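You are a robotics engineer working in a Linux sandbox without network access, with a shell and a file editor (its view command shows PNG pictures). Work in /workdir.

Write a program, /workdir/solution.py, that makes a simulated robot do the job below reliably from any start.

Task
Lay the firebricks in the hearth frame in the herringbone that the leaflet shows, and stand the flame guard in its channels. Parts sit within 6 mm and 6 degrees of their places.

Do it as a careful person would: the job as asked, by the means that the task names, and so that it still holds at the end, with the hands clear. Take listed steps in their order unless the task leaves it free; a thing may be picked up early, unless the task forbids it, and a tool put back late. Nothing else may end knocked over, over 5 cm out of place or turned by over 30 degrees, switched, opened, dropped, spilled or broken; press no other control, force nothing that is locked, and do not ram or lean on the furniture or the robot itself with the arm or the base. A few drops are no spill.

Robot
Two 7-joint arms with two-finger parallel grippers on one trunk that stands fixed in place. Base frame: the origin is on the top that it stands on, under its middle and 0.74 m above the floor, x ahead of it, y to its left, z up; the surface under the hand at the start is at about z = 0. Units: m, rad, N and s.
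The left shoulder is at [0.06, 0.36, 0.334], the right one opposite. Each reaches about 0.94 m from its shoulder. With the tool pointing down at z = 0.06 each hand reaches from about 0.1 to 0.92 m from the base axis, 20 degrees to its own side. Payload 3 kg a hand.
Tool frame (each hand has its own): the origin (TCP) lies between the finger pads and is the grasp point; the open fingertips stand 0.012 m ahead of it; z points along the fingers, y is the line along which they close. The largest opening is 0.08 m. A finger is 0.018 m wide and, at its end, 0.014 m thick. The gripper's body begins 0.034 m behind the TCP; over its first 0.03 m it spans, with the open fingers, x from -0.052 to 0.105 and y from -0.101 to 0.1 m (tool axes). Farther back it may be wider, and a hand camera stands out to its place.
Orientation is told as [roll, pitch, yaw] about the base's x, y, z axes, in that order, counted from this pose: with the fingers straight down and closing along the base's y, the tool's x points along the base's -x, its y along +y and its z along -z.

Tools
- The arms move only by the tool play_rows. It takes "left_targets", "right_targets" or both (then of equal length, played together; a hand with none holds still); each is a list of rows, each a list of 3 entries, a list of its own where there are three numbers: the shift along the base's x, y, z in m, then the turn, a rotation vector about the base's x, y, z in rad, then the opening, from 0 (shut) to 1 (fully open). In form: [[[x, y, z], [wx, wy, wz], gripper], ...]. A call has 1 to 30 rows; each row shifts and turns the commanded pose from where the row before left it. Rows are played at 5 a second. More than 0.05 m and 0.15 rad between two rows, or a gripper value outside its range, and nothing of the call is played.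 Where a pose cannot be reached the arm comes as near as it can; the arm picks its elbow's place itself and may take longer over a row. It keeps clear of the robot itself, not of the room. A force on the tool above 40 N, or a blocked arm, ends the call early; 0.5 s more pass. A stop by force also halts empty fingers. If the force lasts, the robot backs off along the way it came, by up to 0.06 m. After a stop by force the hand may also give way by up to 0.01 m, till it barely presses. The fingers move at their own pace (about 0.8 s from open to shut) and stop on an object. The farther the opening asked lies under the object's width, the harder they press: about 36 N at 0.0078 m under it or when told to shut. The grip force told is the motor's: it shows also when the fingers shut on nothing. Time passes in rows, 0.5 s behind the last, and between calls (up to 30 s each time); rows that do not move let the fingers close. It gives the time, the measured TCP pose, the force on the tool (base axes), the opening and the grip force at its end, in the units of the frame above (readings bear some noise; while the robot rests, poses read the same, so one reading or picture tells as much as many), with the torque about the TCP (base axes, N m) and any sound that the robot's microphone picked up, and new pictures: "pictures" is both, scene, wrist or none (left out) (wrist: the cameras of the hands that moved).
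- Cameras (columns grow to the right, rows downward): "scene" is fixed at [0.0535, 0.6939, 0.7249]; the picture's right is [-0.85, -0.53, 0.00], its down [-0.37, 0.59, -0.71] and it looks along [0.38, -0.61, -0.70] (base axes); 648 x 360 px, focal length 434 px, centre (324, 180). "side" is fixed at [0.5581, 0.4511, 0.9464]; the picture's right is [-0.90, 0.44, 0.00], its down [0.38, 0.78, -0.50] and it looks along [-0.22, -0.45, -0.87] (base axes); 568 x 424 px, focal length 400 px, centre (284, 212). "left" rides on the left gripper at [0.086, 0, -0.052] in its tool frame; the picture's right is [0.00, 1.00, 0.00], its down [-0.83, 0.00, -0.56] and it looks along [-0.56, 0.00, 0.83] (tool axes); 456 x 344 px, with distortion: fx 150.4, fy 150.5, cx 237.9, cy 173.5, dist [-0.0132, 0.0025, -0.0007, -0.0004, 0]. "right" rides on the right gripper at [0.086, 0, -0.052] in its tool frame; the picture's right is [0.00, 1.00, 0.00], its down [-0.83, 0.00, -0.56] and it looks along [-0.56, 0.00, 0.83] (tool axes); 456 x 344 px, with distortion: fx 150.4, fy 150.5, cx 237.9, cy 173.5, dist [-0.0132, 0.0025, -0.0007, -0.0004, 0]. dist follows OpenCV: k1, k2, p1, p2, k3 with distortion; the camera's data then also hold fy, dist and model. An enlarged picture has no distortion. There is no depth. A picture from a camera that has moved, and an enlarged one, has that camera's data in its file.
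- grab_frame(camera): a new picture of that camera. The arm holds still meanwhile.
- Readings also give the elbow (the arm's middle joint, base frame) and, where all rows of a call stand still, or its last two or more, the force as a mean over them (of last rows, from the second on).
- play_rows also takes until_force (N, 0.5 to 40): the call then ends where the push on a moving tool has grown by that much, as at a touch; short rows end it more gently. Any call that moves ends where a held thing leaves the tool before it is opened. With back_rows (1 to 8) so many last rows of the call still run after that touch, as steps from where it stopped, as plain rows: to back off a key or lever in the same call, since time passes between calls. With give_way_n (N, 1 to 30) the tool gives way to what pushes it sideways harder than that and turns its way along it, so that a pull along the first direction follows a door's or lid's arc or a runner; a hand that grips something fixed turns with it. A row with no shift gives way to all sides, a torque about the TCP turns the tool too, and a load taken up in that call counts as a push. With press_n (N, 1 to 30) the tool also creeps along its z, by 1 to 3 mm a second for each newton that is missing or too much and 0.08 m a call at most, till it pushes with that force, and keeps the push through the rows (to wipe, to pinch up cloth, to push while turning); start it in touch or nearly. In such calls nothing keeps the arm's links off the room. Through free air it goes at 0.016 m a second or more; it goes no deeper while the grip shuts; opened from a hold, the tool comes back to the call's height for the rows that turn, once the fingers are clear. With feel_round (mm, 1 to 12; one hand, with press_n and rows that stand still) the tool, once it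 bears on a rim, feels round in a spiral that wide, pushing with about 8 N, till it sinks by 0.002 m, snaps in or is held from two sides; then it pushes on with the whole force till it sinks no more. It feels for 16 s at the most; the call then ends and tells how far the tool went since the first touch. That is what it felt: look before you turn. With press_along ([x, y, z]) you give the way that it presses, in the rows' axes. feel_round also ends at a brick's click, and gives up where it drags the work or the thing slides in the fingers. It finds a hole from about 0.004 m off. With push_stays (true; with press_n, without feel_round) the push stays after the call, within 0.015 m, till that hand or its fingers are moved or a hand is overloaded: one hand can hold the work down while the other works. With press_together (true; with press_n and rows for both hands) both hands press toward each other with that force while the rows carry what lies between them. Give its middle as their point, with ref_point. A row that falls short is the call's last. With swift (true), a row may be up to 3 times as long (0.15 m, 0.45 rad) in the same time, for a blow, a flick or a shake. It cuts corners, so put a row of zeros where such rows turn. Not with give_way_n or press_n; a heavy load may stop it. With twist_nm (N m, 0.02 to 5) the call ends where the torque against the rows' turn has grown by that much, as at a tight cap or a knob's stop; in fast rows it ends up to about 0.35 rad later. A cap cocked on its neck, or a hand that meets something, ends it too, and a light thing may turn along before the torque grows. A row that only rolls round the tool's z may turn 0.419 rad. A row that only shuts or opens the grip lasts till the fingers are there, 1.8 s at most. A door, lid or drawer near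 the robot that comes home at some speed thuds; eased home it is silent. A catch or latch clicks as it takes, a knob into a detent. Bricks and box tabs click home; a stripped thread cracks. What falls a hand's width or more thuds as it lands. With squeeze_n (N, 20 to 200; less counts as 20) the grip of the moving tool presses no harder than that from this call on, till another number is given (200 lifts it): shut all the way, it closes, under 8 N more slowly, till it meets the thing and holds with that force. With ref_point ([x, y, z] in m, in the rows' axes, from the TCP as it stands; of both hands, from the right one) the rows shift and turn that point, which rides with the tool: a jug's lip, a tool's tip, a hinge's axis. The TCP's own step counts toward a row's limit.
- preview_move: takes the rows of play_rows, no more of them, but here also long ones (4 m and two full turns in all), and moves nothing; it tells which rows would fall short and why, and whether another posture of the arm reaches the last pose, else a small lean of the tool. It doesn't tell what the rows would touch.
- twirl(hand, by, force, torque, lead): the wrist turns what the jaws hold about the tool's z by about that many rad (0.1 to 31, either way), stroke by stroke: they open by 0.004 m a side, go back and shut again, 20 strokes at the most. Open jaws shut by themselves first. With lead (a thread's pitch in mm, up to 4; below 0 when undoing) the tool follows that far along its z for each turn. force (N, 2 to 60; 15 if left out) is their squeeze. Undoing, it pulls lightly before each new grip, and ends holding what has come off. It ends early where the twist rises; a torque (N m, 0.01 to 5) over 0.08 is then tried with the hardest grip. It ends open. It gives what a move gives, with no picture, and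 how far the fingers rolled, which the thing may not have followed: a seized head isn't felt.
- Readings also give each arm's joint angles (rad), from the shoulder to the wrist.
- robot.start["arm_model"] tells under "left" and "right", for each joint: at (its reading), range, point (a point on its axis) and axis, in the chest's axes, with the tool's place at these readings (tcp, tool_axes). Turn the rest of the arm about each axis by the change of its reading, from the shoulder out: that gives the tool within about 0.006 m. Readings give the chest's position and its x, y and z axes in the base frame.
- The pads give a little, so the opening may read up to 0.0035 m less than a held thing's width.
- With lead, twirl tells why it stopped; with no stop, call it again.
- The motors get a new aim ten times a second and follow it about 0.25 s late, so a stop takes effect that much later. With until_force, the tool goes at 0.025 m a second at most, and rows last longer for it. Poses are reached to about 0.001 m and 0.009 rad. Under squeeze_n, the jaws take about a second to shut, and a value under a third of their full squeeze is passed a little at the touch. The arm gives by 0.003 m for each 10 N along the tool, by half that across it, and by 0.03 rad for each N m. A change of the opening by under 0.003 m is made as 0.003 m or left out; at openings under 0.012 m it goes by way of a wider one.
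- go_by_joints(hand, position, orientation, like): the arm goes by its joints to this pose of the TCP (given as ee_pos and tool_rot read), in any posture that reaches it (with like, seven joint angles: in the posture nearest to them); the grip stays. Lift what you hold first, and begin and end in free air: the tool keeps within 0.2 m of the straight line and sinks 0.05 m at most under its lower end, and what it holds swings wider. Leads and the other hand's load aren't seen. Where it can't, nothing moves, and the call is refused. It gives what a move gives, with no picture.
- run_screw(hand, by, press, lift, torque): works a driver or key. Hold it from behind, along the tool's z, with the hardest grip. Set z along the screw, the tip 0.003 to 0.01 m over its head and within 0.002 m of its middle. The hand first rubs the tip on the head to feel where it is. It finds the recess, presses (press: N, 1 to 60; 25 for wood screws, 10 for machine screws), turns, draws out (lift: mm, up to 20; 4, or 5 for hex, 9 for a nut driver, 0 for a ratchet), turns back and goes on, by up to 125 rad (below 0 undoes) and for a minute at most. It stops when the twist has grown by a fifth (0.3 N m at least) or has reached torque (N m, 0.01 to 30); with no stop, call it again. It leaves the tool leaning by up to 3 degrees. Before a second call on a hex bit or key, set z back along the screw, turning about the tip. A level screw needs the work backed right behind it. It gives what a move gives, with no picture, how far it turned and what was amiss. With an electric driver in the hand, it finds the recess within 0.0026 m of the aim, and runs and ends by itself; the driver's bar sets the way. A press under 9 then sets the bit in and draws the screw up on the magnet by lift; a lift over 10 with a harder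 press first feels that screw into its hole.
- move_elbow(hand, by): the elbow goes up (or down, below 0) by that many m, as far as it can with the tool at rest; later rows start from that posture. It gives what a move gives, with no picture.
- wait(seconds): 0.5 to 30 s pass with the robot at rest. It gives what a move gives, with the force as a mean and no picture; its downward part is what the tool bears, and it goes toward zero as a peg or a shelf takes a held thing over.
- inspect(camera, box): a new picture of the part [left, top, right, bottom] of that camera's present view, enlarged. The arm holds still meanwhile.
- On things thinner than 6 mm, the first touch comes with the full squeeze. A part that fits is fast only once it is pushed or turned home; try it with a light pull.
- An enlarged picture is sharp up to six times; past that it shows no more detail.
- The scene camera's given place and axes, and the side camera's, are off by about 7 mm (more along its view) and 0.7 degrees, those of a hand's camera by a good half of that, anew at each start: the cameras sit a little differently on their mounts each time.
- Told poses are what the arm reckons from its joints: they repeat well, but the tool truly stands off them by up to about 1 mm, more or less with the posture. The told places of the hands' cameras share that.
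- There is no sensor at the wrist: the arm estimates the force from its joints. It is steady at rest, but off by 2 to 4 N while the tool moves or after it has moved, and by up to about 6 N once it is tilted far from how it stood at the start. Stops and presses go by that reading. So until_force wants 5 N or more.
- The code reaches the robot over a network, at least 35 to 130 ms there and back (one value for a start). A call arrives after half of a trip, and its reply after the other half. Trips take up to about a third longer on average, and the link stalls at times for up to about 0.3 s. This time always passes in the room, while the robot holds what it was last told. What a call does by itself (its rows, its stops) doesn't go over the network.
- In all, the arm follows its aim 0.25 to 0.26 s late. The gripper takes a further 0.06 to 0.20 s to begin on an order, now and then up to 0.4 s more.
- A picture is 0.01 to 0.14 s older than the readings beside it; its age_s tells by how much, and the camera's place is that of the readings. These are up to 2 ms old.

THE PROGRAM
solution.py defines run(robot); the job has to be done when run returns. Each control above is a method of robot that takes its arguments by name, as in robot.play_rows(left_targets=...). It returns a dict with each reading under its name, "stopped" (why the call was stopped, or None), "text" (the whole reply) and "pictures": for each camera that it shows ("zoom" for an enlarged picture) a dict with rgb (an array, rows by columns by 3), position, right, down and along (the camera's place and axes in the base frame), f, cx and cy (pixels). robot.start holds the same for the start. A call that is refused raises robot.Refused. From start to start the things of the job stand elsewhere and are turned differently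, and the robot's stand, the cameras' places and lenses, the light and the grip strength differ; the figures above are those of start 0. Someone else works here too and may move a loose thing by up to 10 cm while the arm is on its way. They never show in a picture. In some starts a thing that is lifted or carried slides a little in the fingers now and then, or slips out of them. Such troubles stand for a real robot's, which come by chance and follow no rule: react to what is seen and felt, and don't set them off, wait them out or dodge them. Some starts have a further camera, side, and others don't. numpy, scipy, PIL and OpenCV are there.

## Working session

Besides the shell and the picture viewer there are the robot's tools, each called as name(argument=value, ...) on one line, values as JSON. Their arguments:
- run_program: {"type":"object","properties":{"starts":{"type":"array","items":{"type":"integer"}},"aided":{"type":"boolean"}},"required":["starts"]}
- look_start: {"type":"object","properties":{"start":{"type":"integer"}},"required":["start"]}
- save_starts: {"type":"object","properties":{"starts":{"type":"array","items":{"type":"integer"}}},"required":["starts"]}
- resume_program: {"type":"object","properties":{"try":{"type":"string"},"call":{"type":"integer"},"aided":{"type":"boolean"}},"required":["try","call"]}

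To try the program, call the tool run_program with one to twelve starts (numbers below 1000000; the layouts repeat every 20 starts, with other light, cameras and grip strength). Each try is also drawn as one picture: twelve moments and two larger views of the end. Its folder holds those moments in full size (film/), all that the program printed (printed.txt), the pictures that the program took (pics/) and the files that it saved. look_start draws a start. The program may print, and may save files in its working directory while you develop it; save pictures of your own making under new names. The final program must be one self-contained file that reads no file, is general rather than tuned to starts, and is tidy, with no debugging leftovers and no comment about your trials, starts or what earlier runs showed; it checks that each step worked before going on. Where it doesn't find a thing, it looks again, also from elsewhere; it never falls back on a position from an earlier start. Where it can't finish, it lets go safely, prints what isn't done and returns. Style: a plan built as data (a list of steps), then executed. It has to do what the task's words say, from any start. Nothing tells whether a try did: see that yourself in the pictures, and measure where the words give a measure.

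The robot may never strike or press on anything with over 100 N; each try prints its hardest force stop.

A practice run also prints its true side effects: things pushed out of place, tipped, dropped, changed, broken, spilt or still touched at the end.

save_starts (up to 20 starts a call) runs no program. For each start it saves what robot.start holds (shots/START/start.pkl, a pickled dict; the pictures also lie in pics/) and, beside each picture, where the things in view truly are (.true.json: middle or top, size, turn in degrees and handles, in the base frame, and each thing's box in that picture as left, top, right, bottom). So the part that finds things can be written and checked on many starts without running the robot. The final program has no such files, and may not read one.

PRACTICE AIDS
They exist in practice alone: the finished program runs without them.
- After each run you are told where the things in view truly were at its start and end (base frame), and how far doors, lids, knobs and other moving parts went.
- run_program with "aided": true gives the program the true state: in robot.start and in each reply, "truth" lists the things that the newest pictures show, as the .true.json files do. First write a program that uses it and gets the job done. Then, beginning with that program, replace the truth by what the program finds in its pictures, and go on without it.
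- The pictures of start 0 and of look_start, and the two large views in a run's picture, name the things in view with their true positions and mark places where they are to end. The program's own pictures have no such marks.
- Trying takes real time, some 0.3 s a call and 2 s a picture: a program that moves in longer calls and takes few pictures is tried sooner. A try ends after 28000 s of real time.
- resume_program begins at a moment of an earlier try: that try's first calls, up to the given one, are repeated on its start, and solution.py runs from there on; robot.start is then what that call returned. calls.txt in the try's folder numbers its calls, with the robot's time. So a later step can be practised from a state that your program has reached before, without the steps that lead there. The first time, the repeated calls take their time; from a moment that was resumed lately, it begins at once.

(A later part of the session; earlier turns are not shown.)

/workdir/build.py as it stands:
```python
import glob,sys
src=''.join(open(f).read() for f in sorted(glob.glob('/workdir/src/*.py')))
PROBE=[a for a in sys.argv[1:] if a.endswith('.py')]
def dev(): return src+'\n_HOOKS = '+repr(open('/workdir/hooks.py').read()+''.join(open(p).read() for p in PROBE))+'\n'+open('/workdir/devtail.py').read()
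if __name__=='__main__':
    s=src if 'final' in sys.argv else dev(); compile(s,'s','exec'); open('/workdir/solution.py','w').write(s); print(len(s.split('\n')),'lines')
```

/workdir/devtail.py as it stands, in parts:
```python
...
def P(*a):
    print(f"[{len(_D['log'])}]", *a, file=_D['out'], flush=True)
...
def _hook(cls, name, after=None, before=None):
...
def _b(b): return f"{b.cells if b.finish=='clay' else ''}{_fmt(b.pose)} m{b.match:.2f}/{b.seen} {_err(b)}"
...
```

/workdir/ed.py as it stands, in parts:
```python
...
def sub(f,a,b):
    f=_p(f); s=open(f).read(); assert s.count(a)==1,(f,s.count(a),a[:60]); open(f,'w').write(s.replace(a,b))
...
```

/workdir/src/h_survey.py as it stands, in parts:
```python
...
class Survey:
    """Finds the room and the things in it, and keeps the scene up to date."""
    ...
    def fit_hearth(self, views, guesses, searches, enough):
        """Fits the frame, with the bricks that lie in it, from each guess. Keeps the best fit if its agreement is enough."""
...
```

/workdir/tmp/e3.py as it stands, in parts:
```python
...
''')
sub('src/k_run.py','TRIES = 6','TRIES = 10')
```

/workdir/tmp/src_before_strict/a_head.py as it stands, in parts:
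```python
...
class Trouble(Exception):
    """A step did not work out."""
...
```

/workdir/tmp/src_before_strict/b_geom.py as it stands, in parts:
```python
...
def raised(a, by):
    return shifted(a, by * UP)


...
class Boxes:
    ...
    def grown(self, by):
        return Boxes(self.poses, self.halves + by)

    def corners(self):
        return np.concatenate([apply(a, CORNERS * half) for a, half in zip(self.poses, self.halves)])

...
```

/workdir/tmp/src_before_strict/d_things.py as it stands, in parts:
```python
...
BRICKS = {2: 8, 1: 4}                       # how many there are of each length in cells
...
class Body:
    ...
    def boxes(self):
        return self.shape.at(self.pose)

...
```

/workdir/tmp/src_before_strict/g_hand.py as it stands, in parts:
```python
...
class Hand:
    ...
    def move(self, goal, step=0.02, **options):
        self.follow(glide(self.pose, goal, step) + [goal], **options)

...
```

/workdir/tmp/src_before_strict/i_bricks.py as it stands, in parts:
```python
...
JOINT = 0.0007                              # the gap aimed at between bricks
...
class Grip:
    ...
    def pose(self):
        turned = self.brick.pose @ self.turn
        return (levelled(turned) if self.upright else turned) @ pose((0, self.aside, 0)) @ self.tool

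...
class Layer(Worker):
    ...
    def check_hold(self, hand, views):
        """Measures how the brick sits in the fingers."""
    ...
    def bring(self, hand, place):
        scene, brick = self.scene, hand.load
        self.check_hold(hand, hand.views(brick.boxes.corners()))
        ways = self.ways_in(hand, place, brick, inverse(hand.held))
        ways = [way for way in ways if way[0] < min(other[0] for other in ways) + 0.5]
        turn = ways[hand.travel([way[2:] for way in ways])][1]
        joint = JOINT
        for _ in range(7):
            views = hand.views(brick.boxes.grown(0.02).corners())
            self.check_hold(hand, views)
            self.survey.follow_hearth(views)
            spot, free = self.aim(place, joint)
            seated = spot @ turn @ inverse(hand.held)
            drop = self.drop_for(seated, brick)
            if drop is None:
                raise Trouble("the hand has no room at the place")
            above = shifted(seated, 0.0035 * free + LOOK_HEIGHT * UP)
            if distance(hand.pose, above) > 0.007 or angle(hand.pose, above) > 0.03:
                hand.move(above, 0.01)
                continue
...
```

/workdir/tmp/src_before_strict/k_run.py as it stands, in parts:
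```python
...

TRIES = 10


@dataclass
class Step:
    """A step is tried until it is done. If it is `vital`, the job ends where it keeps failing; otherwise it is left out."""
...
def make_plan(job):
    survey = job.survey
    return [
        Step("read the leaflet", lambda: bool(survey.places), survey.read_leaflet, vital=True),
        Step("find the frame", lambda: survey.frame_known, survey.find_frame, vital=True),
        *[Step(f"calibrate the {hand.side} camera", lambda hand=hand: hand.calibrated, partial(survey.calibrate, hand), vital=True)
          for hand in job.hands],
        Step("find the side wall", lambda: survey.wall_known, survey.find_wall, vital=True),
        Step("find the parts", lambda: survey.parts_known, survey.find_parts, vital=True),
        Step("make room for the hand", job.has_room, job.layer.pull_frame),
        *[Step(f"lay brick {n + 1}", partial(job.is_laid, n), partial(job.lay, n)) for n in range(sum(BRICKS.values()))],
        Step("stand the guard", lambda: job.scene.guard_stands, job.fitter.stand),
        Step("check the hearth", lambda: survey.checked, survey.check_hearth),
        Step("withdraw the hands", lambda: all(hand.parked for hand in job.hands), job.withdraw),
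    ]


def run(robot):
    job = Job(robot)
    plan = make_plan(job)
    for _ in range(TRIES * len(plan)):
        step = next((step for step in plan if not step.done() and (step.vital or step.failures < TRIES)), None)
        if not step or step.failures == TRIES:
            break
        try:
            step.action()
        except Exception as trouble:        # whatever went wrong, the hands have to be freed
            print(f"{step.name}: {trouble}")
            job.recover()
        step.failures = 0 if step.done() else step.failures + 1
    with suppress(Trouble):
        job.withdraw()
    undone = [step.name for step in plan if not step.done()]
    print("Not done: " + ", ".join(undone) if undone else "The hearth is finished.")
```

View /workdir/tmp/m.png

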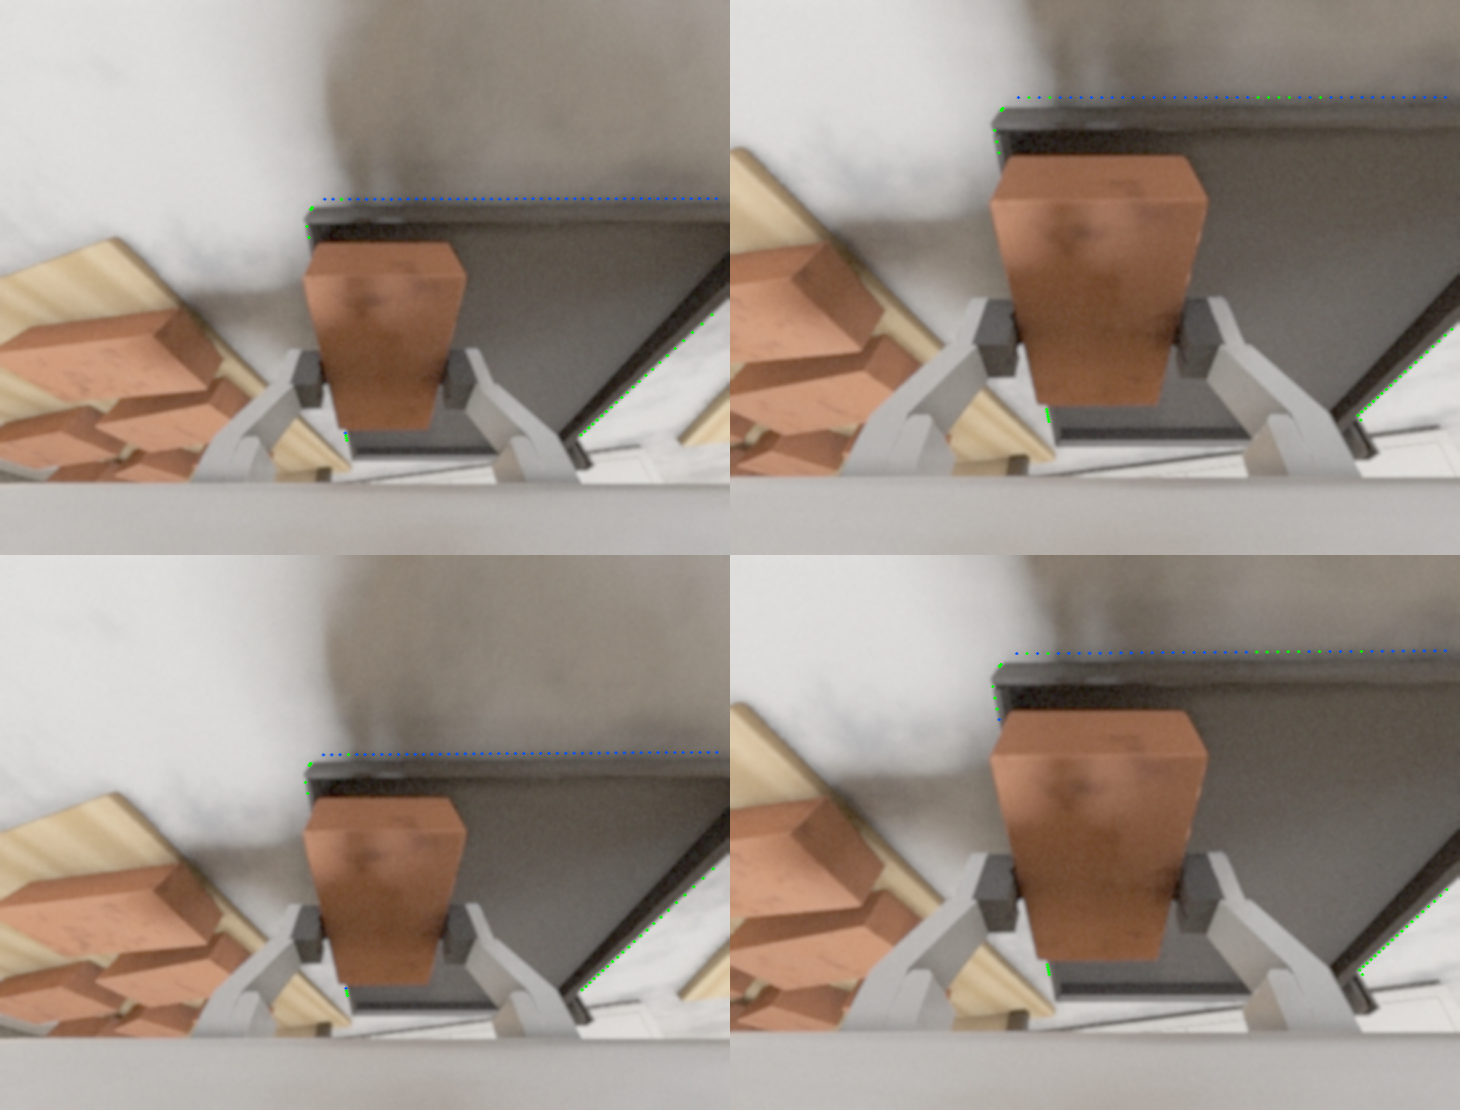

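```bash
cd /workdir && cat src/g_hand.py src/hh_worker.py && grep -n "follow_hearth" src/*.py && cat ed.py
```

```text
# ---------------------------------------------------------------------------------- moving the hands

@dataclass
class Scene:
    """What is known of the room and of the things in it. `wall` is the side wall's y; `laid` gives the brick at each filled place."""
    wall: float
    leaflet: Body = None
    frame: Body = None
    holders: Body = None
    guard: Body = None
    guard_waits: bool = False               # in its holders
    guard_taken: bool = False               # out of them
    guard_stands: bool = False              # in the frame's channels
    loose: list = field(default_factory=list)
    laid: dict = field(default_factory=dict)

    @property
    def room(self):
        room = TABLE + TRUNK + SIDE_WALL.at(pose((0, self.wall, 0)))
        return room + (LEAFLET + BACK_WALL).at(self.leaflet.pose) if self.leaflet else room

    def things(self, *without):
        things = [self.frame, self.holders, self.guard, *self.loose, *self.laid.values()]
        return boxes_of(thing for thing in things if thing and thing not in without)

    def obstacles(self, *without):
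        return self.room + self.things(*without)

    def hiders(self, *without):
        """What may stand in a camera's way."""
        return self.leaflet.boxes + self.things(*without)


def glide(a, b, step=0.04, long_way=False):
    """The poses of the rows that lead from a to b."""
    swing = wrap(yaw_of(b) - yaw_of(a))
    swing -= long_way * np.copysign(2 * np.pi, swing)
    lean = turn_between(a, flat_pose(0, 0, 0, -swing) @ b)
    count = int(max(distance(a, b) / step, (abs(swing) + np.linalg.norm(lean)) / 0.13)) + 1
    return [flat_pose(*(a[:3, 3] + t * (b[:3, 3] - a[:3, 3])), t * swing) @ pose(turn=t * lean) @ shifted(a, -a[:3, 3])
            for t in np.arange(1, count + 1) / count]


def hand_boxes(opening):
    return HAND_BODY + finger_boxes(opening)


class Hand:
    """One arm with its gripper and camera. `load` is the body that it holds, `held` that body's pose in the tool frame."""

    def __init__(self, robot, side, readings, scene):
        self.robot, self.side, self.readings, self.scene = robot, side, readings, scene
        chest = pose(readings["chest position"])
        chest[:3, :3] = np.array(readings["chest axes"]).T
        self.arm = Arm(readings["arm_model"][side], chest)
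        self.lens = readings["pictures"][side]
        self.cast = float(np.median(redness_of(self.lens["rgb"])))
        self.mount, self.stance = Correction(), Correction()
        self.rest = tool_pose(0.40, self.arm.shoulder[1], 0.45)
        self.resting = min(self.arm.postures(self.rest), key=self.strain)
        self.calibrated = False
        self.other = self.load = self.held = None
        self.gap = MAX_OPENING

    @property
    def pose(self):
        result = pose(self.readings[f"{self.side}_ee_pos"])
        result[:3, :3] = Rotation.from_euler("xyz", self.readings[f"{self.side}_tool_rot"]).as_matrix()
        return result @ FINGERS_DOWN

    @property
    def joints(self):
        return np.array(self.readings[f"{self.side}_joint angles"])

    @property
    def opening(self):
        return self.readings[f"{self.side}_opening"]

    @property
    def shell(self):
        """The hand and its load, in the tool frame."""
        return hand_boxes(max(self.gap, self.opening)) + (self.load.shape.at(self.held) if self.load else Boxes())

    # ---- looking

    def look(self, points=None, margin=6):
        """A picture of all that the camera sees, or one enlarged to these points."""
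        size = np.array(self.lens["rgb"].shape[1::-1])
        box = [0, 0, *size]
        if points is not None:
            local = apply(inverse(self.pose @ CAMERA @ self.mount.pose), points)
            pixels = self.lens["f"] * local[:, :2] / np.maximum(local[:, 2:], 0.01) + (self.lens["cx"], self.lens["cy"])
            low, high = (pixels.min(0) - margin).clip(0, size), (pixels.max(0) + margin).clip(0, size)
            half = size / 2 * np.clip(((high - low) / size).max(), 1 / 6, 1)
            middle = ((low + high) / 2).clip(half, size - half)
            box = [*(middle - half), *(middle + half)]
        picture = self.robot.inspect(camera=self.side, box=[int(round(v)) for v in box])["pictures"]["zoom"]
        return View(picture, self.cast, self.mount, self.stance, (finger_boxes(self.opening).grown(0.0015) + PALM).at(self.pose))

    def views(self, points):
        return [self.look(), self.look(points)]

    # ---- single moves

    def command(self, control, **arguments):
        try:
            reply = control(**arguments)
        except self.robot.Refused as refusal:
            raise Refusal(f"the {self.side} arm refuses a move: {refusal}") from refusal
        self.readings.update(reply)
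        self.stance = Correction()
        if self.load:
            self.load.pose = self.pose @ self.held
        stopped = reply["stopped"] or ""
        if self.load and ("left the tool" in stopped or self.opening < 0.001):
            self.load = None
            raise Trouble(f"the {self.side} hand has lost what it held")
        if stopped:
            raise (Touch if "force" in stopped else Trouble)(f"the {self.side} hand was {stopped}")

    def rows(self, path):
        return {f"{self.side}_targets": [[(b[:3, 3] - a[:3, 3]).tolist(), turn_between(a, b).tolist(), self.gap / MAX_OPENING]
                                         for a, b in zip([self.pose] + path, path)]}

    def follow(self, path, **options):
        for first in range(0, len(path), 30):
            part = path[first:first + 30]
            self.command(self.robot.play_rows, **self.rows(part), **options)
            if distance(self.pose, part[-1]) > 0.006 or angle(self.pose, part[-1]) > 0.05:
                raise Trouble(f"the {self.side} arm fell short")

    def move(self, goal, step=0.02, **options):
        self.follow(glide(self.pose, goal, step) + [goal], **options)

    def settle(self, goal):
        """Takes out what is left of a move's error."""
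        for _ in range(3):
            if distance(self.pose, goal) > 0.0003 or angle(self.pose, goal) > 0.003:
                self.move(goal, 0.005)

    def feel_to(self, goal, force=12):
        """Moves slowly, so that a touch stops the hand gently."""
        self.move(goal, 0.003, until_force=force)

    def touch(self, farthest, force=7, step=0.002):
        """Moves until the hand, or what it holds, bears on something. Tells whether it did."""
        try:
            self.move(farthest, step, until_force=force)
        except Touch:
            return True
        return False

    def open(self, gap):
        self.gap, self.load = gap, None
        self.follow([self.pose] * 2)

    def shut(self):
        self.gap = 0.0
        self.follow([self.pose] * 2)

    def set_down(self):
        """Lowers the load until it bears on something, lets it go and backs away."""
        self.touch(raised(self.pose, -self.load.boxes.corners()[:, 2].min() - 0.004))
        self.open(min(self.opening + 0.016, MAX_OPENING))
        self.move(backed(self.pose, 0.04), 0.01)

    def hold(self, body):
        self.load, self.held = body, inverse(self.pose) @ body.pose

    # ---- postures and routes

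    def slack(self, joints, others=None):
        """The room that postures have to spare toward the arm itself, the other arm and the room."""
        arm, balls = self.arm, self.arm.balls(joints)
        other = self.other.arm.balls(self.other.joints if others is None else others)
        outer = (arm.links >= 2) & (arm.links <= 7)
        return np.min([arm.own_gap(joints, balls) - 0.029, arm.gap_to_balls(joints, balls, other, self.other.arm.radii) - 0.03,
                       (self.scene.room.distance_to(balls[..., outer, :]) - arm.radii[outer]).min(-1) - 0.025], 0)

    def strain(self, joints):
        """How awkward postures are: about 0.5 with the elbow up, 1 with the arm stretched, 2 with the wrist turned over."""
        ends = np.minimum(joints - self.arm.low, self.arm.high - joints)
        cramp = np.maximum(0.25 - ends, 0).sum(-1) + np.maximum(0.9 - joints[..., 3], 0)
        return 0.3 * np.abs(joints[..., 2]) + 0.6 * np.abs(joints[..., 4]) + 2 * cramp

    def track(self, joints, path, others=None):
        """The postures along a path from these joints; None where the arm cannot follow it freely."""
        postures = self.arm.track(joints, path) if path else joints[None]
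        if postures is None:
            return None
        slack = self.slack(np.vstack([joints, postures]), others)
        return postures if slack.min() > min(0.0, slack[0] - 0.002) else None

    def postures(self, goal, then=(), others=None):
        """Pairs (effort, posture) at the goal from which the arm can go on along `then`, the easiest first."""
        joints = self.arm.postures(goal)
        slack = self.slack(joints, others) if len(joints) else np.zeros(0)
        efforts, last = self.strain(joints) + 20 * np.maximum(0.015 - slack, 0), np.inf
        for k in sorted(np.flatnonzero(slack > 0), key=lambda k: efforts[k])[:40]:
            if np.abs(joints[k] - last).max() > 0.15:
                last = joints[k]
                if self.track(last, list(then), others) is not None:
                    yield efforts[k], last

    def effort(self, goal, then=()):
        """How awkward it is to be at the goal and go on along `then` while the other arm rests; infinite if it cannot be done."""
        return next(self.postures(goal, then, self.other.resting), [np.inf])[0]

    def allowed(self, path):
        """Asks the robot whether it can follow the path."""
        thinned = path[::-1 - len(path) // 30][::-1]
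        return not path or "fall short" not in self.robot.preview_move(**self.rows(thinned))["text"]

    def routes(self, goal):
        """Paths to the goal, up, across and down, on which the hand and its load touch nothing; the lowest first."""
        start, shell, things = self.pose, self.shell, self.scene.obstacles(self.load)
        step = 0.025 if self.load else 0.04
        for height, detour, long_way in itertools.product((0.0, 0.075, 0.095, 0.125, 0.18, 0.32), (False, True), (False, True)):
            a, b = (raised(end, max(0.0, height - end[2, 3])) for end in (start, goal))
            across = glide(a, b, step, long_way)
            if detour:
                middle = across[len(across) // 2]
                middle = shifted(middle, (0.37 - middle[0, 3], 0, 0))
                across = glide(a, middle, step) + glide(middle, b, step)
            if all(shell.at(tool).gap_to(things) > 0.009 for tool in across[::-1] + [a]):
                yield glide(start, a, 0.02) + [a] + across + [b] + glide(b, goal, 0.025)

    def sweep(self, start, goal):
        """Postures by way of which the arm gets from one posture to another untouched; None if the search finds none."""
        shell, things = self.shell, self.scene.obstacles(self.load)
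        least_slack = min(0.0, self.slack(np.array([start, goal])).min()) - 0.004
        least_gap = min(0.015, *(shell.at(self.arm.forward(end)).gap_to(things) - 0.002 for end in (start, goal)))

        def free(a, b):
            between = np.linspace(a, b, int(np.abs(b - a).max() / 0.05) + 2)
            return (self.slack(between).min() > least_slack
                    and all(shell.at(tool).gap_to(things) > least_gap for tool in self.arm.forward(between)))

        if least_gap < 0.005:
            return None
        dice, trees, found = np.random.default_rng(0), ([[start]], [[goal]]), [start, goal] if free(start, goal) else None
        for n in range(0 if found else 400):
            branch = trees[n % 2][dice.integers(len(trees[n % 2]))]
            step = dice.normal((0, -0.15, 0, -0.15, 0, 0, 0), 0.25) + dice.uniform(0, 0.4) * ((goal, start)[n % 2] - branch[-1])
            branch = branch + [np.clip(branch[-1] + step, self.arm.low + 0.08, self.arm.high - 0.08)]
            if free(*branch[-2:]):
                trees[n % 2].append(branch)
                nearest = min(trees[1 - n % 2], key=lambda other: np.linalg.norm(other[-1] - branch[-1]))
                if free(branch[-1], nearest[-1]):
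                    found = (branch + nearest[::-1])[::(1, -1)[n % 2]]
                    break
        stops = []
        while found and len(found) > 1:
            skip = next(k for k in range(len(found) - 1, 0, -1) if k == 1 or free(found[0], found[k]))
            stops += list(np.linspace(found[0], found[skip], int(np.abs(found[skip] - found[0]).max() / 0.9) + 2)[1:])
            found = found[skip:]
        return stops or None

    def swing(self, posture):
        """Rises clear of the things and goes by the joints into the posture. Tells whether there was a way."""
        climbs = [glide(self.pose, shifted(self.pose, (outward, 0, 0.03)), 0.01) for outward in (0.0, 0.03)]
        for climb in [[]] + climbs if self.pose[2, 3] > 0.12 else climbs + [[]]:
            start = self.track(self.joints, climb)
            stops = start is not None and self.sweep(start[-1], posture)
            if stops and self.allowed(climb):
                self.follow(climb)
                break
        else:
            return False
        for stop in stops:
            tool = self.arm.forward(stop)
            orientation = Rotation.from_matrix((tool @ FINGERS_DOWN)[:3, :3]).as_euler("xyz")
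            try:
                self.command(self.robot.go_by_joints, hand=self.side, position=tool[:3, 3].tolist(),
                             orientation=orientation.tolist(), like=stop.tolist())
            except Refusal:
                return False
        return True

    def travel(self, choices):
        """Goes to one of the choices (goal, then), so that the arm can go on along `then`. Gives that choice's index."""
        best = {k: found for k, choice in enumerate(choices) for found in itertools.islice(self.postures(*choice), 1)}
        order = sorted(best, key=lambda k: 2 * best[k][0] + 0.3 * abs(best[k][1][6] - self.joints[6]))
        for k in order:
            goal, then = choices[k]
            for path in itertools.islice(self.routes(goal), 8):
                postures = self.track(self.joints, path + list(then))
                if postures is not None and self.strain(postures[len(path) - 1]) < best[k][0] + 0.6 and self.allowed(path + list(then)):
                    self.follow(path)
                    return k
        for k, above in itertools.product(order, (0.03, 0.0, 0.08)):
            goal, then = choices[k]
            descent = glide(raised(goal, above), goal, 0.015)
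            for _, posture in itertools.islice(self.postures(raised(goal, above), descent + list(then)), 3):
                if self.swing(posture) and self.allowed(descent + list(then)):
                    self.follow(descent)
                    return k
        raise Trouble(f"the {self.side} arm finds no way")

    def go(self, goal):
        self.travel([(goal, ())])

    @property
    def parked(self):
        return np.abs(self.joints - self.resting).max() < 0.1

    def park(self):
        """Takes the arm out of the other's way, always in the same posture."""
        if not self.parked and not self.swing(self.resting):
            self.go(self.rest)


# ---------------------------------------------------------------------------------- moving things out of the way

HOVER = 0.035                               # height over a grip from which the hand looks
EASY = 1.4                                  # the effort up to which the wrist is not turned over
BOARD_REACH = (0.16, 0.13, 1.0)             # half the size of the space that a parts board takes up


class Worker:
    """What the work on the bricks and that on the guard have in common."""

    def __init__(self, survey):
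        self.survey, self.scene, self.hands = survey, survey.scene, (survey.left, survey.right)
        self.tried = []                     # hands and tool poses with which taking a thing has not worked
        self.drags = []

    def put_aside(self, hand):
        """Sets what the hand holds down on a free spot near the middle of the hand's board.

        A brick that is held by its faces is set down leaning, so that it settles flat.
        """
        body, tool, middle = hand.load, inverse(hand.held), self.survey.board_middle(hand)
        roll = np.pi / 2 if body is self.scene.guard else 1.03
        lie = resting(body, min((pose(turn=(sign * roll, 0, 0)) for sign in (0, -1, 1)), key=lambda lie: (lie @ tool)[2, 2]), 0.0)
        things = self.scene.things(body) + self.scene.leaflet.boxes
        spots = [flat_pose(*(middle + (x, y, 0)), yaw) @ lie for x in np.arange(-0.09, 0.16, 0.03) for y in np.arange(-0.3, 0.31, 0.03)
                 for yaw in np.arange(4) * np.pi / 2]
        hand.other.park()
        for spot in sorted(spots, key=lambda spot: np.linalg.norm(spot[:3, 3] - middle) + 0.02 * angle(spot, body.pose)):
            above, low = raised(spot @ tool, HOVER), raised(spot @ tool, -BOARD_TOP - 0.002)
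            if (body.shape.at(spot).gap_to(things) > 0.03 and hand_boxes(MAX_OPENING).at(low).gap_to(things) > 0.01
                    and hand.effort(above, [low]) < EASY):
                hand.travel([(above, [low])])
                hand.set_down()
                self.survey.parts_known = False
                return
        raise Trouble("there is no free spot to set it down")

    def ways_clear(self, bodies, room):
        """Ways (cost, body, shift) to draw one of the bodies to where `room(body)`, the room for a grip, is enough.

        They lead away from the arms' bases and toward a board, but not against its edge.
        """
        ways, middles = [], [self.survey.board_middle(hand) for hand in self.hands]
        boards = Boxes([pose(middle) for middle in middles], [BOARD_REACH] * 2)
        for body, heading, length in itertools.product(bodies, np.arange(16) * np.pi / 8, (0.025, 0.05, 0.07)):
            shift = length * flat_pose(0, 0, 0, yaw_of(body.pose) + heading)[:3, 0]
            things = self.scene.things(body) + LEAFLET.at(self.scene.leaflet.pose)
            gaps = [body.shape.at(shifted(body.pose, share * shift)).gap_to(things) for share in (0, 0.3, 0.6, 1)]
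            if min(gaps) > min(gaps[0], 0) - 0.002:
                moved = replace(body, pose=shifted(body.pose, shift))
                strayed = min(np.linalg.norm((middle - moved.position)[:2]) for middle in middles)
                cramped = 0.24 - min(np.linalg.norm((hand.arm.shoulder - moved.position)[:2]) for hand in self.hands)
                on_table = body.position[2] - body.half.min() < BOARD_TOP / 2
                bump = on_table * (min(body.boxes.gap_to(boards), 0.0) - moved.boxes.gap_to(boards))
                ways.append((strayed + np.maximum((cramped, bump, 0.01 - room(moved, things)), 0) @ (10, 20, 50), body, shift))
        return ways

    def drag(self, choices):
        """Presses the fingertips on a body that leaves them no room for a grip, and draws it along the best of the ways.

        The hand leans where it has no room to stand upright.
        """
        choices = sorted(choices, key=lambda choice: choice[0] + 0.2 * sum(old @ choice[2] > 0 for old in self.drags))
        for (pitch, count), (_, body, shift) in itertools.product(((0.0, 4), (0.95, 12)), choices):
            top = body.position[2] + body.half.min() / np.abs(body.pose[2, body.half.argmin()]).clip(0.5) + 0.009 * np.sin(pitch)
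            tools = [backed(tool_pose(*body.position[:2], top, yaw_of(body.pose) + 2 * np.pi * k / count, pitch), FINGERTIP)
                     for k in range(count)]
            ways = [(raised(tool, HOVER), [tool, shifted(tool, shift)]) for tool in tools
                    if min(HAND_BODY.at(at).gap_to(self.scene.obstacles(body)) for at in (tool, shifted(tool, shift))) > 0.003]
            efforts = {hand: min((hand.effort(*way) for way in ways), default=np.inf) for hand in self.hands}
            if min(efforts.values()) < np.inf:
                break
        else:
            raise Trouble("there is no room to take it, nor to draw it clear")
        self.drags.append(shift)
        hand = min(efforts, key=efforts.get)
        hand.other.park()
        hand.gap = 0.012
        _, (tool, _) = ways[hand.travel(ways)]
        if not hand.touch(raised(tool, -0.008)):
            raise Trouble("it is not where it was")
        stroke = [hand.pose] * 5 + glide(hand.pose, shifted(hand.pose, shift), 0.003)
        hand.command(hand.robot.play_rows, **hand.rows(stroke), press_n=18, press_along=[0.0, 0.0, -1.0])
        hand.command(hand.robot.play_rows, **hand.rows(glide(hand.pose, raised(hand.pose, HOVER + 0.01), 0.01)))
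        body.pose = shifted(body.pose, shift)
        self.survey.frame_known = self.survey.parts_known = False


src/h_survey.py:80:    def follow_hearth(self, views):
src/h_survey.py:135:        self.follow_hearth(views)
src/i_bricks.py:231:            self.survey.follow_hearth(views)
src/i_bricks.py:255:        self.survey.follow_hearth(views)
src/j_guard.py:142:            self.survey.follow_hearth(hand.views(self.scene.frame.boxes.corners()))
import os
def _p(f): return f if os.path.exists(f) else '/workdir/src/'+f
def sub(f,a,b):
    f=_p(f); s=open(f).read(); assert s.count(a)==1,(f,s.count(a),a[:60]); open(f,'w').write(s.replace(a,b))
def between(f,a,b,new):
    f=_p(f); s=open(f).read(); i=s.index(a); j=s.index(b,i+1) if b else len(s); open(f,'w').write(s[:i]+new+s[j:])
```

```bash
cd /workdir && cp -r src tmp/src_v3 && python - <<'E'
from ed import *
sub('h_survey.py','''    def follow_hearth(self, views):
        if not self.fit_hearth(views, [self.scene.frame.pose], (0.004,), 0.5):
            raise Trouble("the frame is not where it was")
''','''    def sees_hearth(self, views):
        """Fits the hearth anew near where it was. Tells whether the views show it there."""
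        return self.fit_hearth(views, [self.scene.frame.pose], (0.004,), 0.5)

    def follow_hearth(self, views):
        if not self.sees_hearth(views):
            raise Trouble("the frame is not where it was")
''')
sub('i_bricks.py','''        joint = JOINT
        for _ in range(7):
            views = hand.views(brick.boxes.grown(0.02).corners())
            self.check_hold(hand, views)
            self.survey.follow_hearth(views)
''','''        joint, seen_from_above = JOINT, False
        for _ in range(8):
            views = hand.views(brick.boxes.grown(0.02).corners())
            self.check_hold(hand, views)
            if not (self.survey.sees_hearth(views) or seen_from_above):         # the hand's shadow may hide the rim
                hand.move(raised(hand.pose, 0.1))
                self.survey.follow_hearth(hand.views(scene.frame.boxes.corners()))
                seen_from_above = True
''')
sub('k_run.py','TRIES = 10\n','''TRIES = 10
ROUNDS = 2              # a brick that had to be left out is tried again when the others lie
''')
sub('k_run.py','''        *[Step(f"lay brick {n + 1}", partial(job.is_laid, n), partial(job.lay, n)) for n in range(sum(BRICKS.values()))],
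''','''        *[Step(f"lay brick {n + 1}", partial(job.is_laid, n), partial(job.lay, n))
          for _ in range(ROUNDS) for n in range(sum(BRICKS.values()))],
''')
sub('k_run.py','''    undone = [step.name for step in plan if not step.done()]
''','''    undone = dict.fromkeys(step.name for step in plan if not step.done())
''')
E
cat >> hooks.py <<'E'
_hook(Survey, 'sees_hearth', lambda r, s, v: f"{r} {_b(s.scene.frame)}")
E
sed -i "/_hook(Survey, 'follow_hearth'/c\_hook(Survey, 'follow_hearth')" hooks.py
cat > tmp/shadow.py <<'E'
# probe: the close view fails for the first three bricks (forces the look from above); brick 1 and brick 7 are left out in round one
_sees = Survey.sees_hearth
def _blind(s, views):
    if len(s.scene.laid) < 3 and any(h.load and h.pose[2, 3] < 0.1 for h in (s.left, s.right)):
        P('probe: blind'); return False
    return _sees(s, views)
Survey.sees_hearth = _blind
_plan = make_plan
def make_plan(job):
    plan = _plan(job)
    for n in (1, 7): next(s for s in plan if s.name == f'lay brick {n}').failures = TRIES + 1
    return plan
E
python build.py
```

```text
2250 lines
```

run_program(starts=[139], aided=true)

```text
start 139: the program ran to its end; ended at 558 s after 491 calls; force stops 0; side effects: none; picture: runs/056_start139/film.png
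truly, at the start (base frame, m): hearth frame middle [0.353, 0.001, 0.015], turned -17.0 degrees; long firebrick middle [0.312, -0.363, 0.019], turned -90.0 degrees; square firebrick middle [0.385, -0.328, 0.019], turned 17.0 degrees; long firebrick middle [0.311, -0.231, 0.019], turned -90.0 degrees; square firebrick middle [0.396, -0.246, 0.019], turned -90.0 degrees; long firebrick middle [0.403, -0.434, 0.018], turned -86.0 degrees; long firebrick middle [0.241, -0.215, 0.019], turned 82.0 degrees; long firebrick middle [0.33, 0.233, 0.019], turned 83.0 degrees; long firebrick middle [0.543, 0.317, 0.018], turned -117.0 degrees; long firebrick middle [0.334, 0.385, 0.019], turned 105.0 degrees; square firebrick middle [0.43, 0.265, 0.019], turned -90.0 degrees; square firebrick middle [0.445, 0.383, 0.019], turned -106.0 degrees; long firebrick middle [0.211, 0.338, 0.019], turned 13.0 degrees; flame guard middle [0.477, -0.296, 0.038], turned -90.0 degrees; firebrick hearth leaflet middle [0.641, -0.052, 0.133], turned -87.0 degrees; parts board middle [0.342, -0.297, 0.017], turned -90.0 degrees
truly, at the end (base frame, m): hearth frame middle [0.353, 0.001, 0.015], turned -17.0 degrees; long firebrick middle [0.385, -0.07, 0.015], turned -107.0 degrees; square firebrick middle [0.276, 0.092, 0.015], turned -106.0 degrees; long firebrick middle [0.447, -0.037, 0.015], turned -106.0 degrees; square firebrick middle [0.426, -0.109, 0.015], turned -107.0 degrees; long firebrick middle [0.382, 0.009, 0.015], turned -16.0 degrees; long firebrick middle [0.32, -0.025, 0.015], turned 163.0 degrees; long firebrick middle [0.256, 0.02, 0.015], turned 73.0 degrees; long firebrick middle [0.258, -0.058, 0.015], turned 163.0 degrees; long firebrick middle [0.318, 0.055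, 0.015], turned 73.0 degrees; square firebrick middle [0.373, 0.064, 0.015], turned -107.0 degrees; square firebrick middle [0.331, -0.08, 0.015], turned 164.0 degrees; long firebrick middle [0.444, 0.044, 0.015], turned 163.0 degrees; flame guard middle [0.383, 0.102, 0.034], turned -17.0 degrees; parts board middle [0.375, 0.315, 0.004], turned -90.0 degrees
The hearth is finished.
```

```bash
cd /workdir && grep -E "sees_hearth|TROUBLE|let_in|is_seated" runs/056_start139/out.txt | head -24 | cut -c1-200; python sc.py 056 | tail -5; python build.py tmp/shadow.py
```

```text
[64] sees_hearth True (349.9,-7.0,-0.2 y-17.0 t0.1) m1.00/638 err[-0.5  0.6 -0.2] -0.0/0.1 0s
[79] sees_hearth False (349.9,-7.0,-0.2 y-17.0 t0.1) m1.00/638 err[-0.5  0.6 -0.2] -0.0/0.1 0s
[82] sees_hearth True (351.9,-7.5,-0.1 y-16.7 t0.0) m0.81/245 err[ 1.5  0.1 -0.1] 0.3/0.0 0s
[85] sees_hearth False (351.9,-7.5,-0.1 y-16.7 t0.0) m0.81/245 err[ 1.5  0.1 -0.1] 0.3/0.0 0s
[94] let_in drop 0.5 miss [-0.1  0.2  0.1] [-4.6 -1.6 -1.5] F[0.1, 0.5, -1.5] 9s
[98] sees_hearth True (352.1,-7.6,0.0 y-16.7 t0.0) m0.62/193 err[ 1.7 -0.   0. ] 0.3/0.0 0s
[98] is_seated True off(-0.8,-0.1,0.0 y-0.2 t0.0) 2(258.0,-57.9,15.0 y-16.9 t0.0) m0.99/258 err[-0.   0.1  0. ] 0.1/0.0 0s
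[113] sees_hearth True (352.1,-7.5,0.3 y-16.7 t0.2) m0.82/110 err[1.8 0.2 0.3] 0.3/0.2 0s
[122] let_in drop 0.5 miss [0.7 0.3 0.1] [-0.4  1.9 -3.2] F[0.7, -0.9, -0.2] 11s
[126] sees_hearth True (352.0,-7.4,0.4 y-16.7 t0.1) m0.84/129 err[1.6 0.2 0.4] 0.3/0.1 0s
[126] is_seated True off(0.5,-0.6,0.0 y0.5 t0.0) 1(330.8,-79.9,15.6 y-16.2 t0.1) m1.00/194 err[-0.2  0.1  0.6] -0.2/0.1 0s
[145] sees_hearth True (352.2,-7.3,-0.1 y-16.7 t0.1) m1.00/92 err[ 1.8  0.3 -0.1] 0.3/0.1 0s
[154] let_in drop 9.5 miss [ 0.3  0.6 -0. ] [1.1 2.5 2.8] F[0.1, -0.6, -2.2] 9s
[158] sees_hearth True (351.9,-7.3,-0.3 y-16.7 t0.2) m0.99/97 err[ 1.5  0.3 -0.3] 0.3/0.2 0s
[158] is_seated True off(0.0,-0.8,0.0 y-179.8 t0.0) 2(386.2,-69.8,14.7 y-106.5 t0.2) m1.00/303 err[ 1.2  0.2 -0.3] 0.5/0.2 0s
[173] sees_hearth True (352.9,-8.3,0.5 y-17.2 t0.1) m0.67/135 err[ 2.6 -0.7  0.5] -0.2/0.1 0s
[182] let_in drop 0.5 miss [0.1 0.3 0.7] [-1.1 -2.5  6.3] F[0.0, 3.5, 0.1] 12s
[186] sees_hearth True (352.8,-7.9,0.5 y-17.3 t0.0) m0.63/152 err[ 2.5 -0.3  0.5] -0.3/0.0 0s
[186] is_seated True off(1.0,-0.3,0.0 y-179.6 t0.0) 1(426.8,-109.9,15.5 y163.1 t0.0) m0.99/199 err[ 0.8 -0.9  0.5] 0.1/0.0 0s
[206] sees_hearth True (351.8,-7.7,0.2 y-16.7 t0.2) m1.00/33 err[ 1.4 -0.1  0.1] 0.3/0.2 0s
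[215] let_in drop 10.0 miss [0.3 0.1 0.6] [ 1.6 -2.8  1. ] F[-1.3, 0.2, -1.7] 11s
[219] sees_hearth True (351.5,-8.0,-0.0 y-16.8 t0.2) m0.56/73 err[ 1.1 -0.3 -0.1] 0.2/0.2 0s
[219] is_seated True off(0.4,-0.7,0.0 y-179.7 t0.0) 2(448.0,-36.6,15.0 y-106.5 t0.2) m1.00/303 err[1.  0.4 0. ] -0.5/0.2 0s
[234] sees_hearth True (351.5,-7.5,0.3 y-16.8 t0.1) m0.61/116 err[1.1 0.2 0.2] 0.2/0.1 0s
056_start139 OK  cells 20 max 2.6mm 1deg z0 guard [1.1 0.  0. ] calls 491 t 558 The hearth is finished.
2250 lines
```

run_program(starts=[102,108,119], aided=true)

```text
start 102: the program ran to its end; ended at 861 s after 647 calls; force stops 0; side effects: none; picture: runs/057_start102/film.png
truly, at the start (base frame, m): hearth frame middle [0.34, -0.092, 0.015], turned 6.0 degrees; long firebrick middle [0.328, -0.476, 0.019], turned -83.0 degrees; square firebrick middle [0.441, -0.468, 0.019], turned 164.0 degrees; long firebrick middle [0.313, -0.345, 0.019], turned -83.0 degrees; square firebrick middle [0.385, -0.343, 0.019], turned -24.0 degrees; long firebrick middle [0.22, -0.418, 0.019], turned 170.0 degrees; long firebrick middle [0.224, -0.294, 0.019], turned 171.0 degrees; long firebrick middle [0.27, 0.128, 0.019], turned -129.0 degrees; long firebrick middle [0.345, 0.281, 0.019], turned -90.0 degrees; long firebrick middle [0.441, 0.24, 0.019], turned 10.0 degrees; square firebrick middle [0.49, 0.123, 0.019], turned 166.0 degrees; square firebrick middle [0.276, 0.314, 0.019], turned -16.0 degrees; long firebrick middle [0.246, 0.236, 0.019], turned 0.0 degrees; flame guard middle [0.484, -0.391, 0.038], turned -83.0 degrees; parts board middle [0.35, -0.407, 0.017], turned -83.0 degrees; firebrick hearth leaflet middle [0.652, -0.097, 0.133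], turned -90.0 degrees
truly, at the end (base frame, m): hearth frame middle [0.34, -0.092, 0.015], turned 6.0 degrees; long firebrick middle [0.274, -0.183, 0.015], turned -174.0 degrees; square firebrick middle [0.234, -0.036, 0.015], turned -85.0 degrees; long firebrick middle [0.44, -0.093, 0.015], turned 96.0 degrees; square firebrick middle [0.448, -0.167, 0.015], turned 6.0 degrees; long firebrick middle [0.24, -0.111, 0.015], turned -84.0 degrees; long firebrick middle [0.407, -0.019, 0.015], turned -174.0 degrees; long firebrick middle [0.317, -0.129, 0.015], turned -174.0 degrees; long firebrick middle [0.287, -0.057, 0.015], turned -85.0 degrees; long firebrick middle [0.395, -0.146, 0.015], turned 97.0 degrees; square firebrick middle [0.347, -0.176, 0.015], turned -175.0 degrees; square firebrick middle [0.334, -0.027, 0.015], turned -84.0 degrees; long firebrick middle [0.364, -0.074, 0.015], turned 6.0 degrees; flame guard middle [0.33, 0.013, 0.034], turned 6.0 degrees
lay brick 3: the left hand has lost what it held
lay brick 1: the right hand has lost what it held
The hearth is finished.

start 108: the program ran to its end; ended at 973 s after 734 calls; force stops 0; side effects: none; picture: runs/057_start108/film.png
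truly, at the start (base frame, m): hearth frame middle [0.35, -0.06, 0.015], turned 98.0 degrees; long firebrick middle [0.354, -0.464, 0.019], turned -26.0 degrees; square firebrick middle [0.449, -0.438, 0.019], turned -73.0 degrees; long firebrick middle [0.325, -0.297, 0.019], turned -87.0 degrees; square firebrick middle [0.411, -0.308, 0.019], turned -87.0 degrees; long firebrick middle [0.215, -0.439, 0.019], turned 139.0 degrees; long firebrick middle [0.24, -0.302, 0.019], turned -87.0 degrees; long firebrick middle [0.226, 0.356, 0.019], turned 62.0 degrees; long firebrick middle [0.544, 0.244, 0.016], turned 123.0 degrees; long firebrick middle [0.241, 0.199, 0.019], turned 34.0 degrees; square firebrick middle [0.349, 0.191, 0.019], turned -148.0 degrees; square firebrick middle [0.48, 0.377, 0.019], turned -61.0 degrees; long firebrick middle [0.331, 0.354, 0.019], turned -92.0 degrees; flame guard middle [0.494, -0.354, 0.038], turned -87.0 degrees; parts board middle [0.359, -0.361, 0.017], turned -87.0 degrees; firebrick hearth leaflet middle [0.641, -0.05, 0.133], turned -90.0 degrees
truly, at the end (base frame, m): hearth frame middle [0.35, -0.06, 0.015], turned 98.0 degrees; long firebrick middle [0.332, -0.037, 0.015], turned 98.0 degrees; square firebrick middle [0.284, -0.069, 0.015], turned 8.0 degrees; long firebrick middle [0.346, 0.041, 0.015], turned 8.0 degrees; square firebrick middle [0.42, 0.051, 0.015], turned -82.0 degrees; long firebrick middle [0.445, -0.124, 0.015], turned 98.0 degrees; long firebrick middle [0.275, 0.006, 0.015], turned 98.0 degrees; long firebrick middle [0.373, -0.158, 0.015], turned -173.0 degrees; long firebrick middle [0.403, -0.002, 0.015], turned -173.0 degrees; long firebrick middle [0.388, -0.081, 0.015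], turned -83.0 degrees; square firebrick middle [0.297, -0.168, 0.015], turned -172.0 degrees; square firebrick middle [0.434, -0.05, 0.015], turned -82.0 degrees; long firebrick middle [0.317, -0.115, 0.015], turned -172.0 degrees; flame guard middle [0.245, -0.074, 0.034], turned -82.0 degrees; parts board middle [0.358, -0.361, 0.017], turned -87.0 degrees
lay brick 4: the left hand has lost what it held
lay brick 5: the left hand has lost what it held
lay brick 1: the right hand has lost what it held
lay brick 1: the brick is not where it was
The hearth is finished.

start 119: the program ran to its end; ended at 599 s after 501 calls; force stops 0; side effects: none; picture: runs/057_start119/film.png
truly, at the start (base frame, m): hearth frame middle [0.353, 0.001, 0.015], turned -17.0 degrees; long firebrick middle [0.312, -0.363, 0.019], turned -90.0 degrees; square firebrick middle [0.385, -0.328, 0.019], turned 17.0 degrees; long firebrick middle [0.311, -0.231, 0.019], turned -90.0 degrees; square firebrick middle [0.396, -0.246, 0.019], turned -90.0 degrees; long firebrick middle [0.404, -0.434, 0.018], turned -86.0 degrees; long firebrick middle [0.241, -0.215, 0.019], turned 82.0 degrees; long firebrick middle [0.33, 0.233, 0.019], turned 83.0 degrees; long firebrick middle [0.543, 0.317, 0.018], turned -117.0 degrees; long firebrick middle [0.334, 0.385, 0.019], turned 105.0 degrees; square firebrick middle [0.43, 0.265, 0.019], turned -90.0 degrees; square firebrick middle [0.445, 0.383, 0.019], turned -106.0 degrees; long firebrick middle [0.211, 0.338, 0.019], turned 13.0 degrees; flame guard middle [0.477, -0.296, 0.038], turned -90.0 degrees; firebrick hearth leaflet middle [0.641, -0.052, 0.133], turned -87.0 degrees; parts board middle [0.342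, -0.296, 0.017], turned -90.0 degrees
truly, at the end (base frame, m): hearth frame middle [0.353, 0.001, 0.015], turned -17.0 degrees; long firebrick middle [0.447, -0.037, 0.015], turned -106.0 degrees; square firebrick middle [0.276, 0.094, 0.015], turned 73.0 degrees; long firebrick middle [0.32, -0.025, 0.015], turned -17.0 degrees; square firebrick middle [0.425, -0.109, 0.015], turned -106.0 degrees; long firebrick middle [0.257, -0.058, 0.015], turned -17.0 degrees; long firebrick middle [0.317, 0.053, 0.015], turned 73.0 degrees; long firebrick middle [0.383, 0.009, 0.015], turned -16.0 degrees; long firebrick middle [0.384, -0.07, 0.015], turned 74.0 degrees; long firebrick middle [0.444, 0.044, 0.015], turned -17.0 degrees; square firebrick middle [0.373, 0.065, 0.015], turned -106.0 degrees; square firebrick middle [0.33, -0.08, 0.015], turned 163.0 degrees; long firebrick middle [0.255, 0.023, 0.015], turned 73.0 degrees; flame guard middle [0.384, 0.103, 0.034], turned -17.0 degrees; parts board middle [0.375, 0.315, 0.004], turned -90.0 degrees
The hearth is finished.
```

```bash
cd /workdir && python sc.py 057 | tail -3; for s in 102 108 119; do echo == $s; grep -A1 "probe: blind" runs/057_start$s/out.txt | grep -E "sees_hearth" | cut -c1-120; grep -E "==== |TROUBLE" runs/057_start$s/out.txt | tail -12 | cut -c1-120; done; python build.py final; awk 'length>140' solution.py; python -m pyflakes solution.py 2>/dev/null; diff tmp/final_v3.py solution.py; cp solution.py tmp/final_v4.py
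```

```text
057_start102 OK  cells 20 max 2.5mm 1deg z0 guard [1.2 0.  0. ] calls 647 t 861 The hearth is finished.
057_start108 OK  cells 20 max 2.0mm 1deg z0 guard [0.8 0.  0. ] calls 734 t 972 The hearth is finished.
057_start119 OK  cells 20 max 1.8mm 1deg z0 guard [0.6 0.  0. ] calls 501 t 599 The hearth is finished.
== 102
[82] sees_hearth True (340.3,-99.9,-0.1 y5.8 t0.0) m0.96/309 err[-0.6  1.  -0.1] -0.2/0.0 0s
[168] sees_hearth True (340.4,-99.5,-0.2 y5.8 t0.0) m1.00/166 err[-0.5  1.4 -0.2] -0.2/0.0 0s
[206] sees_hearth True (340.4,-100.2,0.2 y5.8 t0.0) m0.82/205 err[-0.5  0.8  0.2] -0.2/0.0 0s
[251] lay ==== the long brick at column 2, row 2
[284] lay ==== the long brick at column 2, row 3
[317] lay ==== the long brick at column 3, row 3
[345] lay ==== the square brick at column 3, row 4
[373] lay ==== the long brick at column 4, row 4
[408] lay ==== the square brick at column 1, row 4
[441] lay ==== the long brick at column 1, row 1
[450] take TROUBLE the right hand has lost what it held
[450] lay TROUBLE the right hand has lost what it held
[488] lay ==== the long brick at column 1, row 1
[521] lay ==== the long brick at column 1, row 2
[564] lay ==== the long brick at column 1, row 2
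== 108
[82] sees_hearth True (357.9,-59.1,-0.4 y97.6 t0.0) m1.00/195 err[-1.  -0.3 -0.4] -0.4/0.0 0s
[116] sees_hearth True (357.9,-59.0,-0.3 y97.6 t0.1) m0.99/161 err[-1.  -0.2 -0.3] -0.4/0.1 0s
[195] sees_hearth True (358.2,-59.3,-0.0 y97.7 t0.2) m0.73/252 err[-0.7 -0.5 -0. ] -0.3/0.2 0s
[377] lay ==== the square brick at column 3, row 4
[405] lay ==== the long brick at column 4, row 4
[448] lay ==== the square brick at column 1, row 4
[479] lay ==== the long brick at column 1, row 1
[495] put_aside TROUBLE the right hand has lost what it held
[495] lay TROUBLE the right hand has lost what it held
[526] lay ==== the long brick at column 1, row 1
[531] take TROUBLE the brick is not where it was
[531] lay TROUBLE the brick is not where it was
[561] lay ==== the long brick at column 1, row 1
[596] lay ==== the long brick at column 1, row 2
[649] lay ==== the long brick at column 1, row 2
== 119
[82] sees_hearth True (351.7,-7.3,-0.2 y-16.9 t0.0) m1.00/301 err[ 1.3  0.3 -0.2] 0.1/0.0 0s
[117] sees_hearth True (351.9,-7.1,-0.6 y-16.8 t0.0) m0.98/170 err[ 1.5  0.5 -0.6] 0.2/0.0 0s
[155] sees_hearth True (351.6,-7.6,-0.1 y-16.8 t0.1) m0.81/239 err[ 1.2 -0.  -0.1] 0.2/0.1 0s
[64] lay ==== the square brick at column 3, row 1
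[98] lay ==== the long brick at column 4, row 1
[133] lay ==== the square brick at column 5, row 1
[171] lay ==== the long brick at column 5, row 2
[204] lay ==== the long brick at column 2, row 2
[232] lay ==== the long brick at column 2, row 3
[260] lay ==== the long brick at column 3, row 3
[293] lay ==== the square brick at column 3, row 4
[321] lay ==== the long brick at column 4, row 4
[353] lay ==== the square brick at column 1, row 4
[381] lay ==== the long brick at column 1, row 1
[415] lay ==== the long brick at column 1, row 2
2191 lines
1342a1343,1346
>     def sees_hearth(self, views):
>         """Fits the hearth anew near where it was. Tells whether the views show it there."""
>         return self.fit_hearth(views, [self.scene.frame.pose], (0.004,), 0.5)
> 
1344c1348
<         if not self.fit_hearth(views, [self.scene.frame.pose], (0.004,), 0.5):
---
>         if not self.sees_hearth(views):
1822,1823c1826,1827
<         joint = JOINT
<         for _ in range(7):
---
>         joint, seen_from_above = JOINT, False
>         for _ in range(8):
1826c1830,1833
<             self.survey.follow_hearth(views)
---
>             if not (self.survey.sees_hearth(views) or seen_from_above):         # the hand's shadow may hide the rim
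>                 hand.move(raised(hand.pose, 0.1))
>                 self.survey.follow_hearth(hand.views(scene.frame.boxes.corners()))
>                 seen_from_above = True
2093a2101
> ROUNDS = 2              # a brick that had to be left out is tried again when the others lie
2158c2166,2167
<         *[Step(f"lay brick {n + 1}", partial(job.is_laid, n), partial(job.lay, n)) for n in range(sum(BRICKS.values()))],
---
>         *[Step(f"lay brick {n + 1}", partial(job.is_laid, n), partial(job.lay, n))
>           for _ in range(ROUNDS) for n in range(sum(BRICKS.values()))],
2180c2189
<     undone = [step.name for step in plan if not step.done()]
---
>     undone = dict.fromkeys(step.name for step in plan if not step.done())
```

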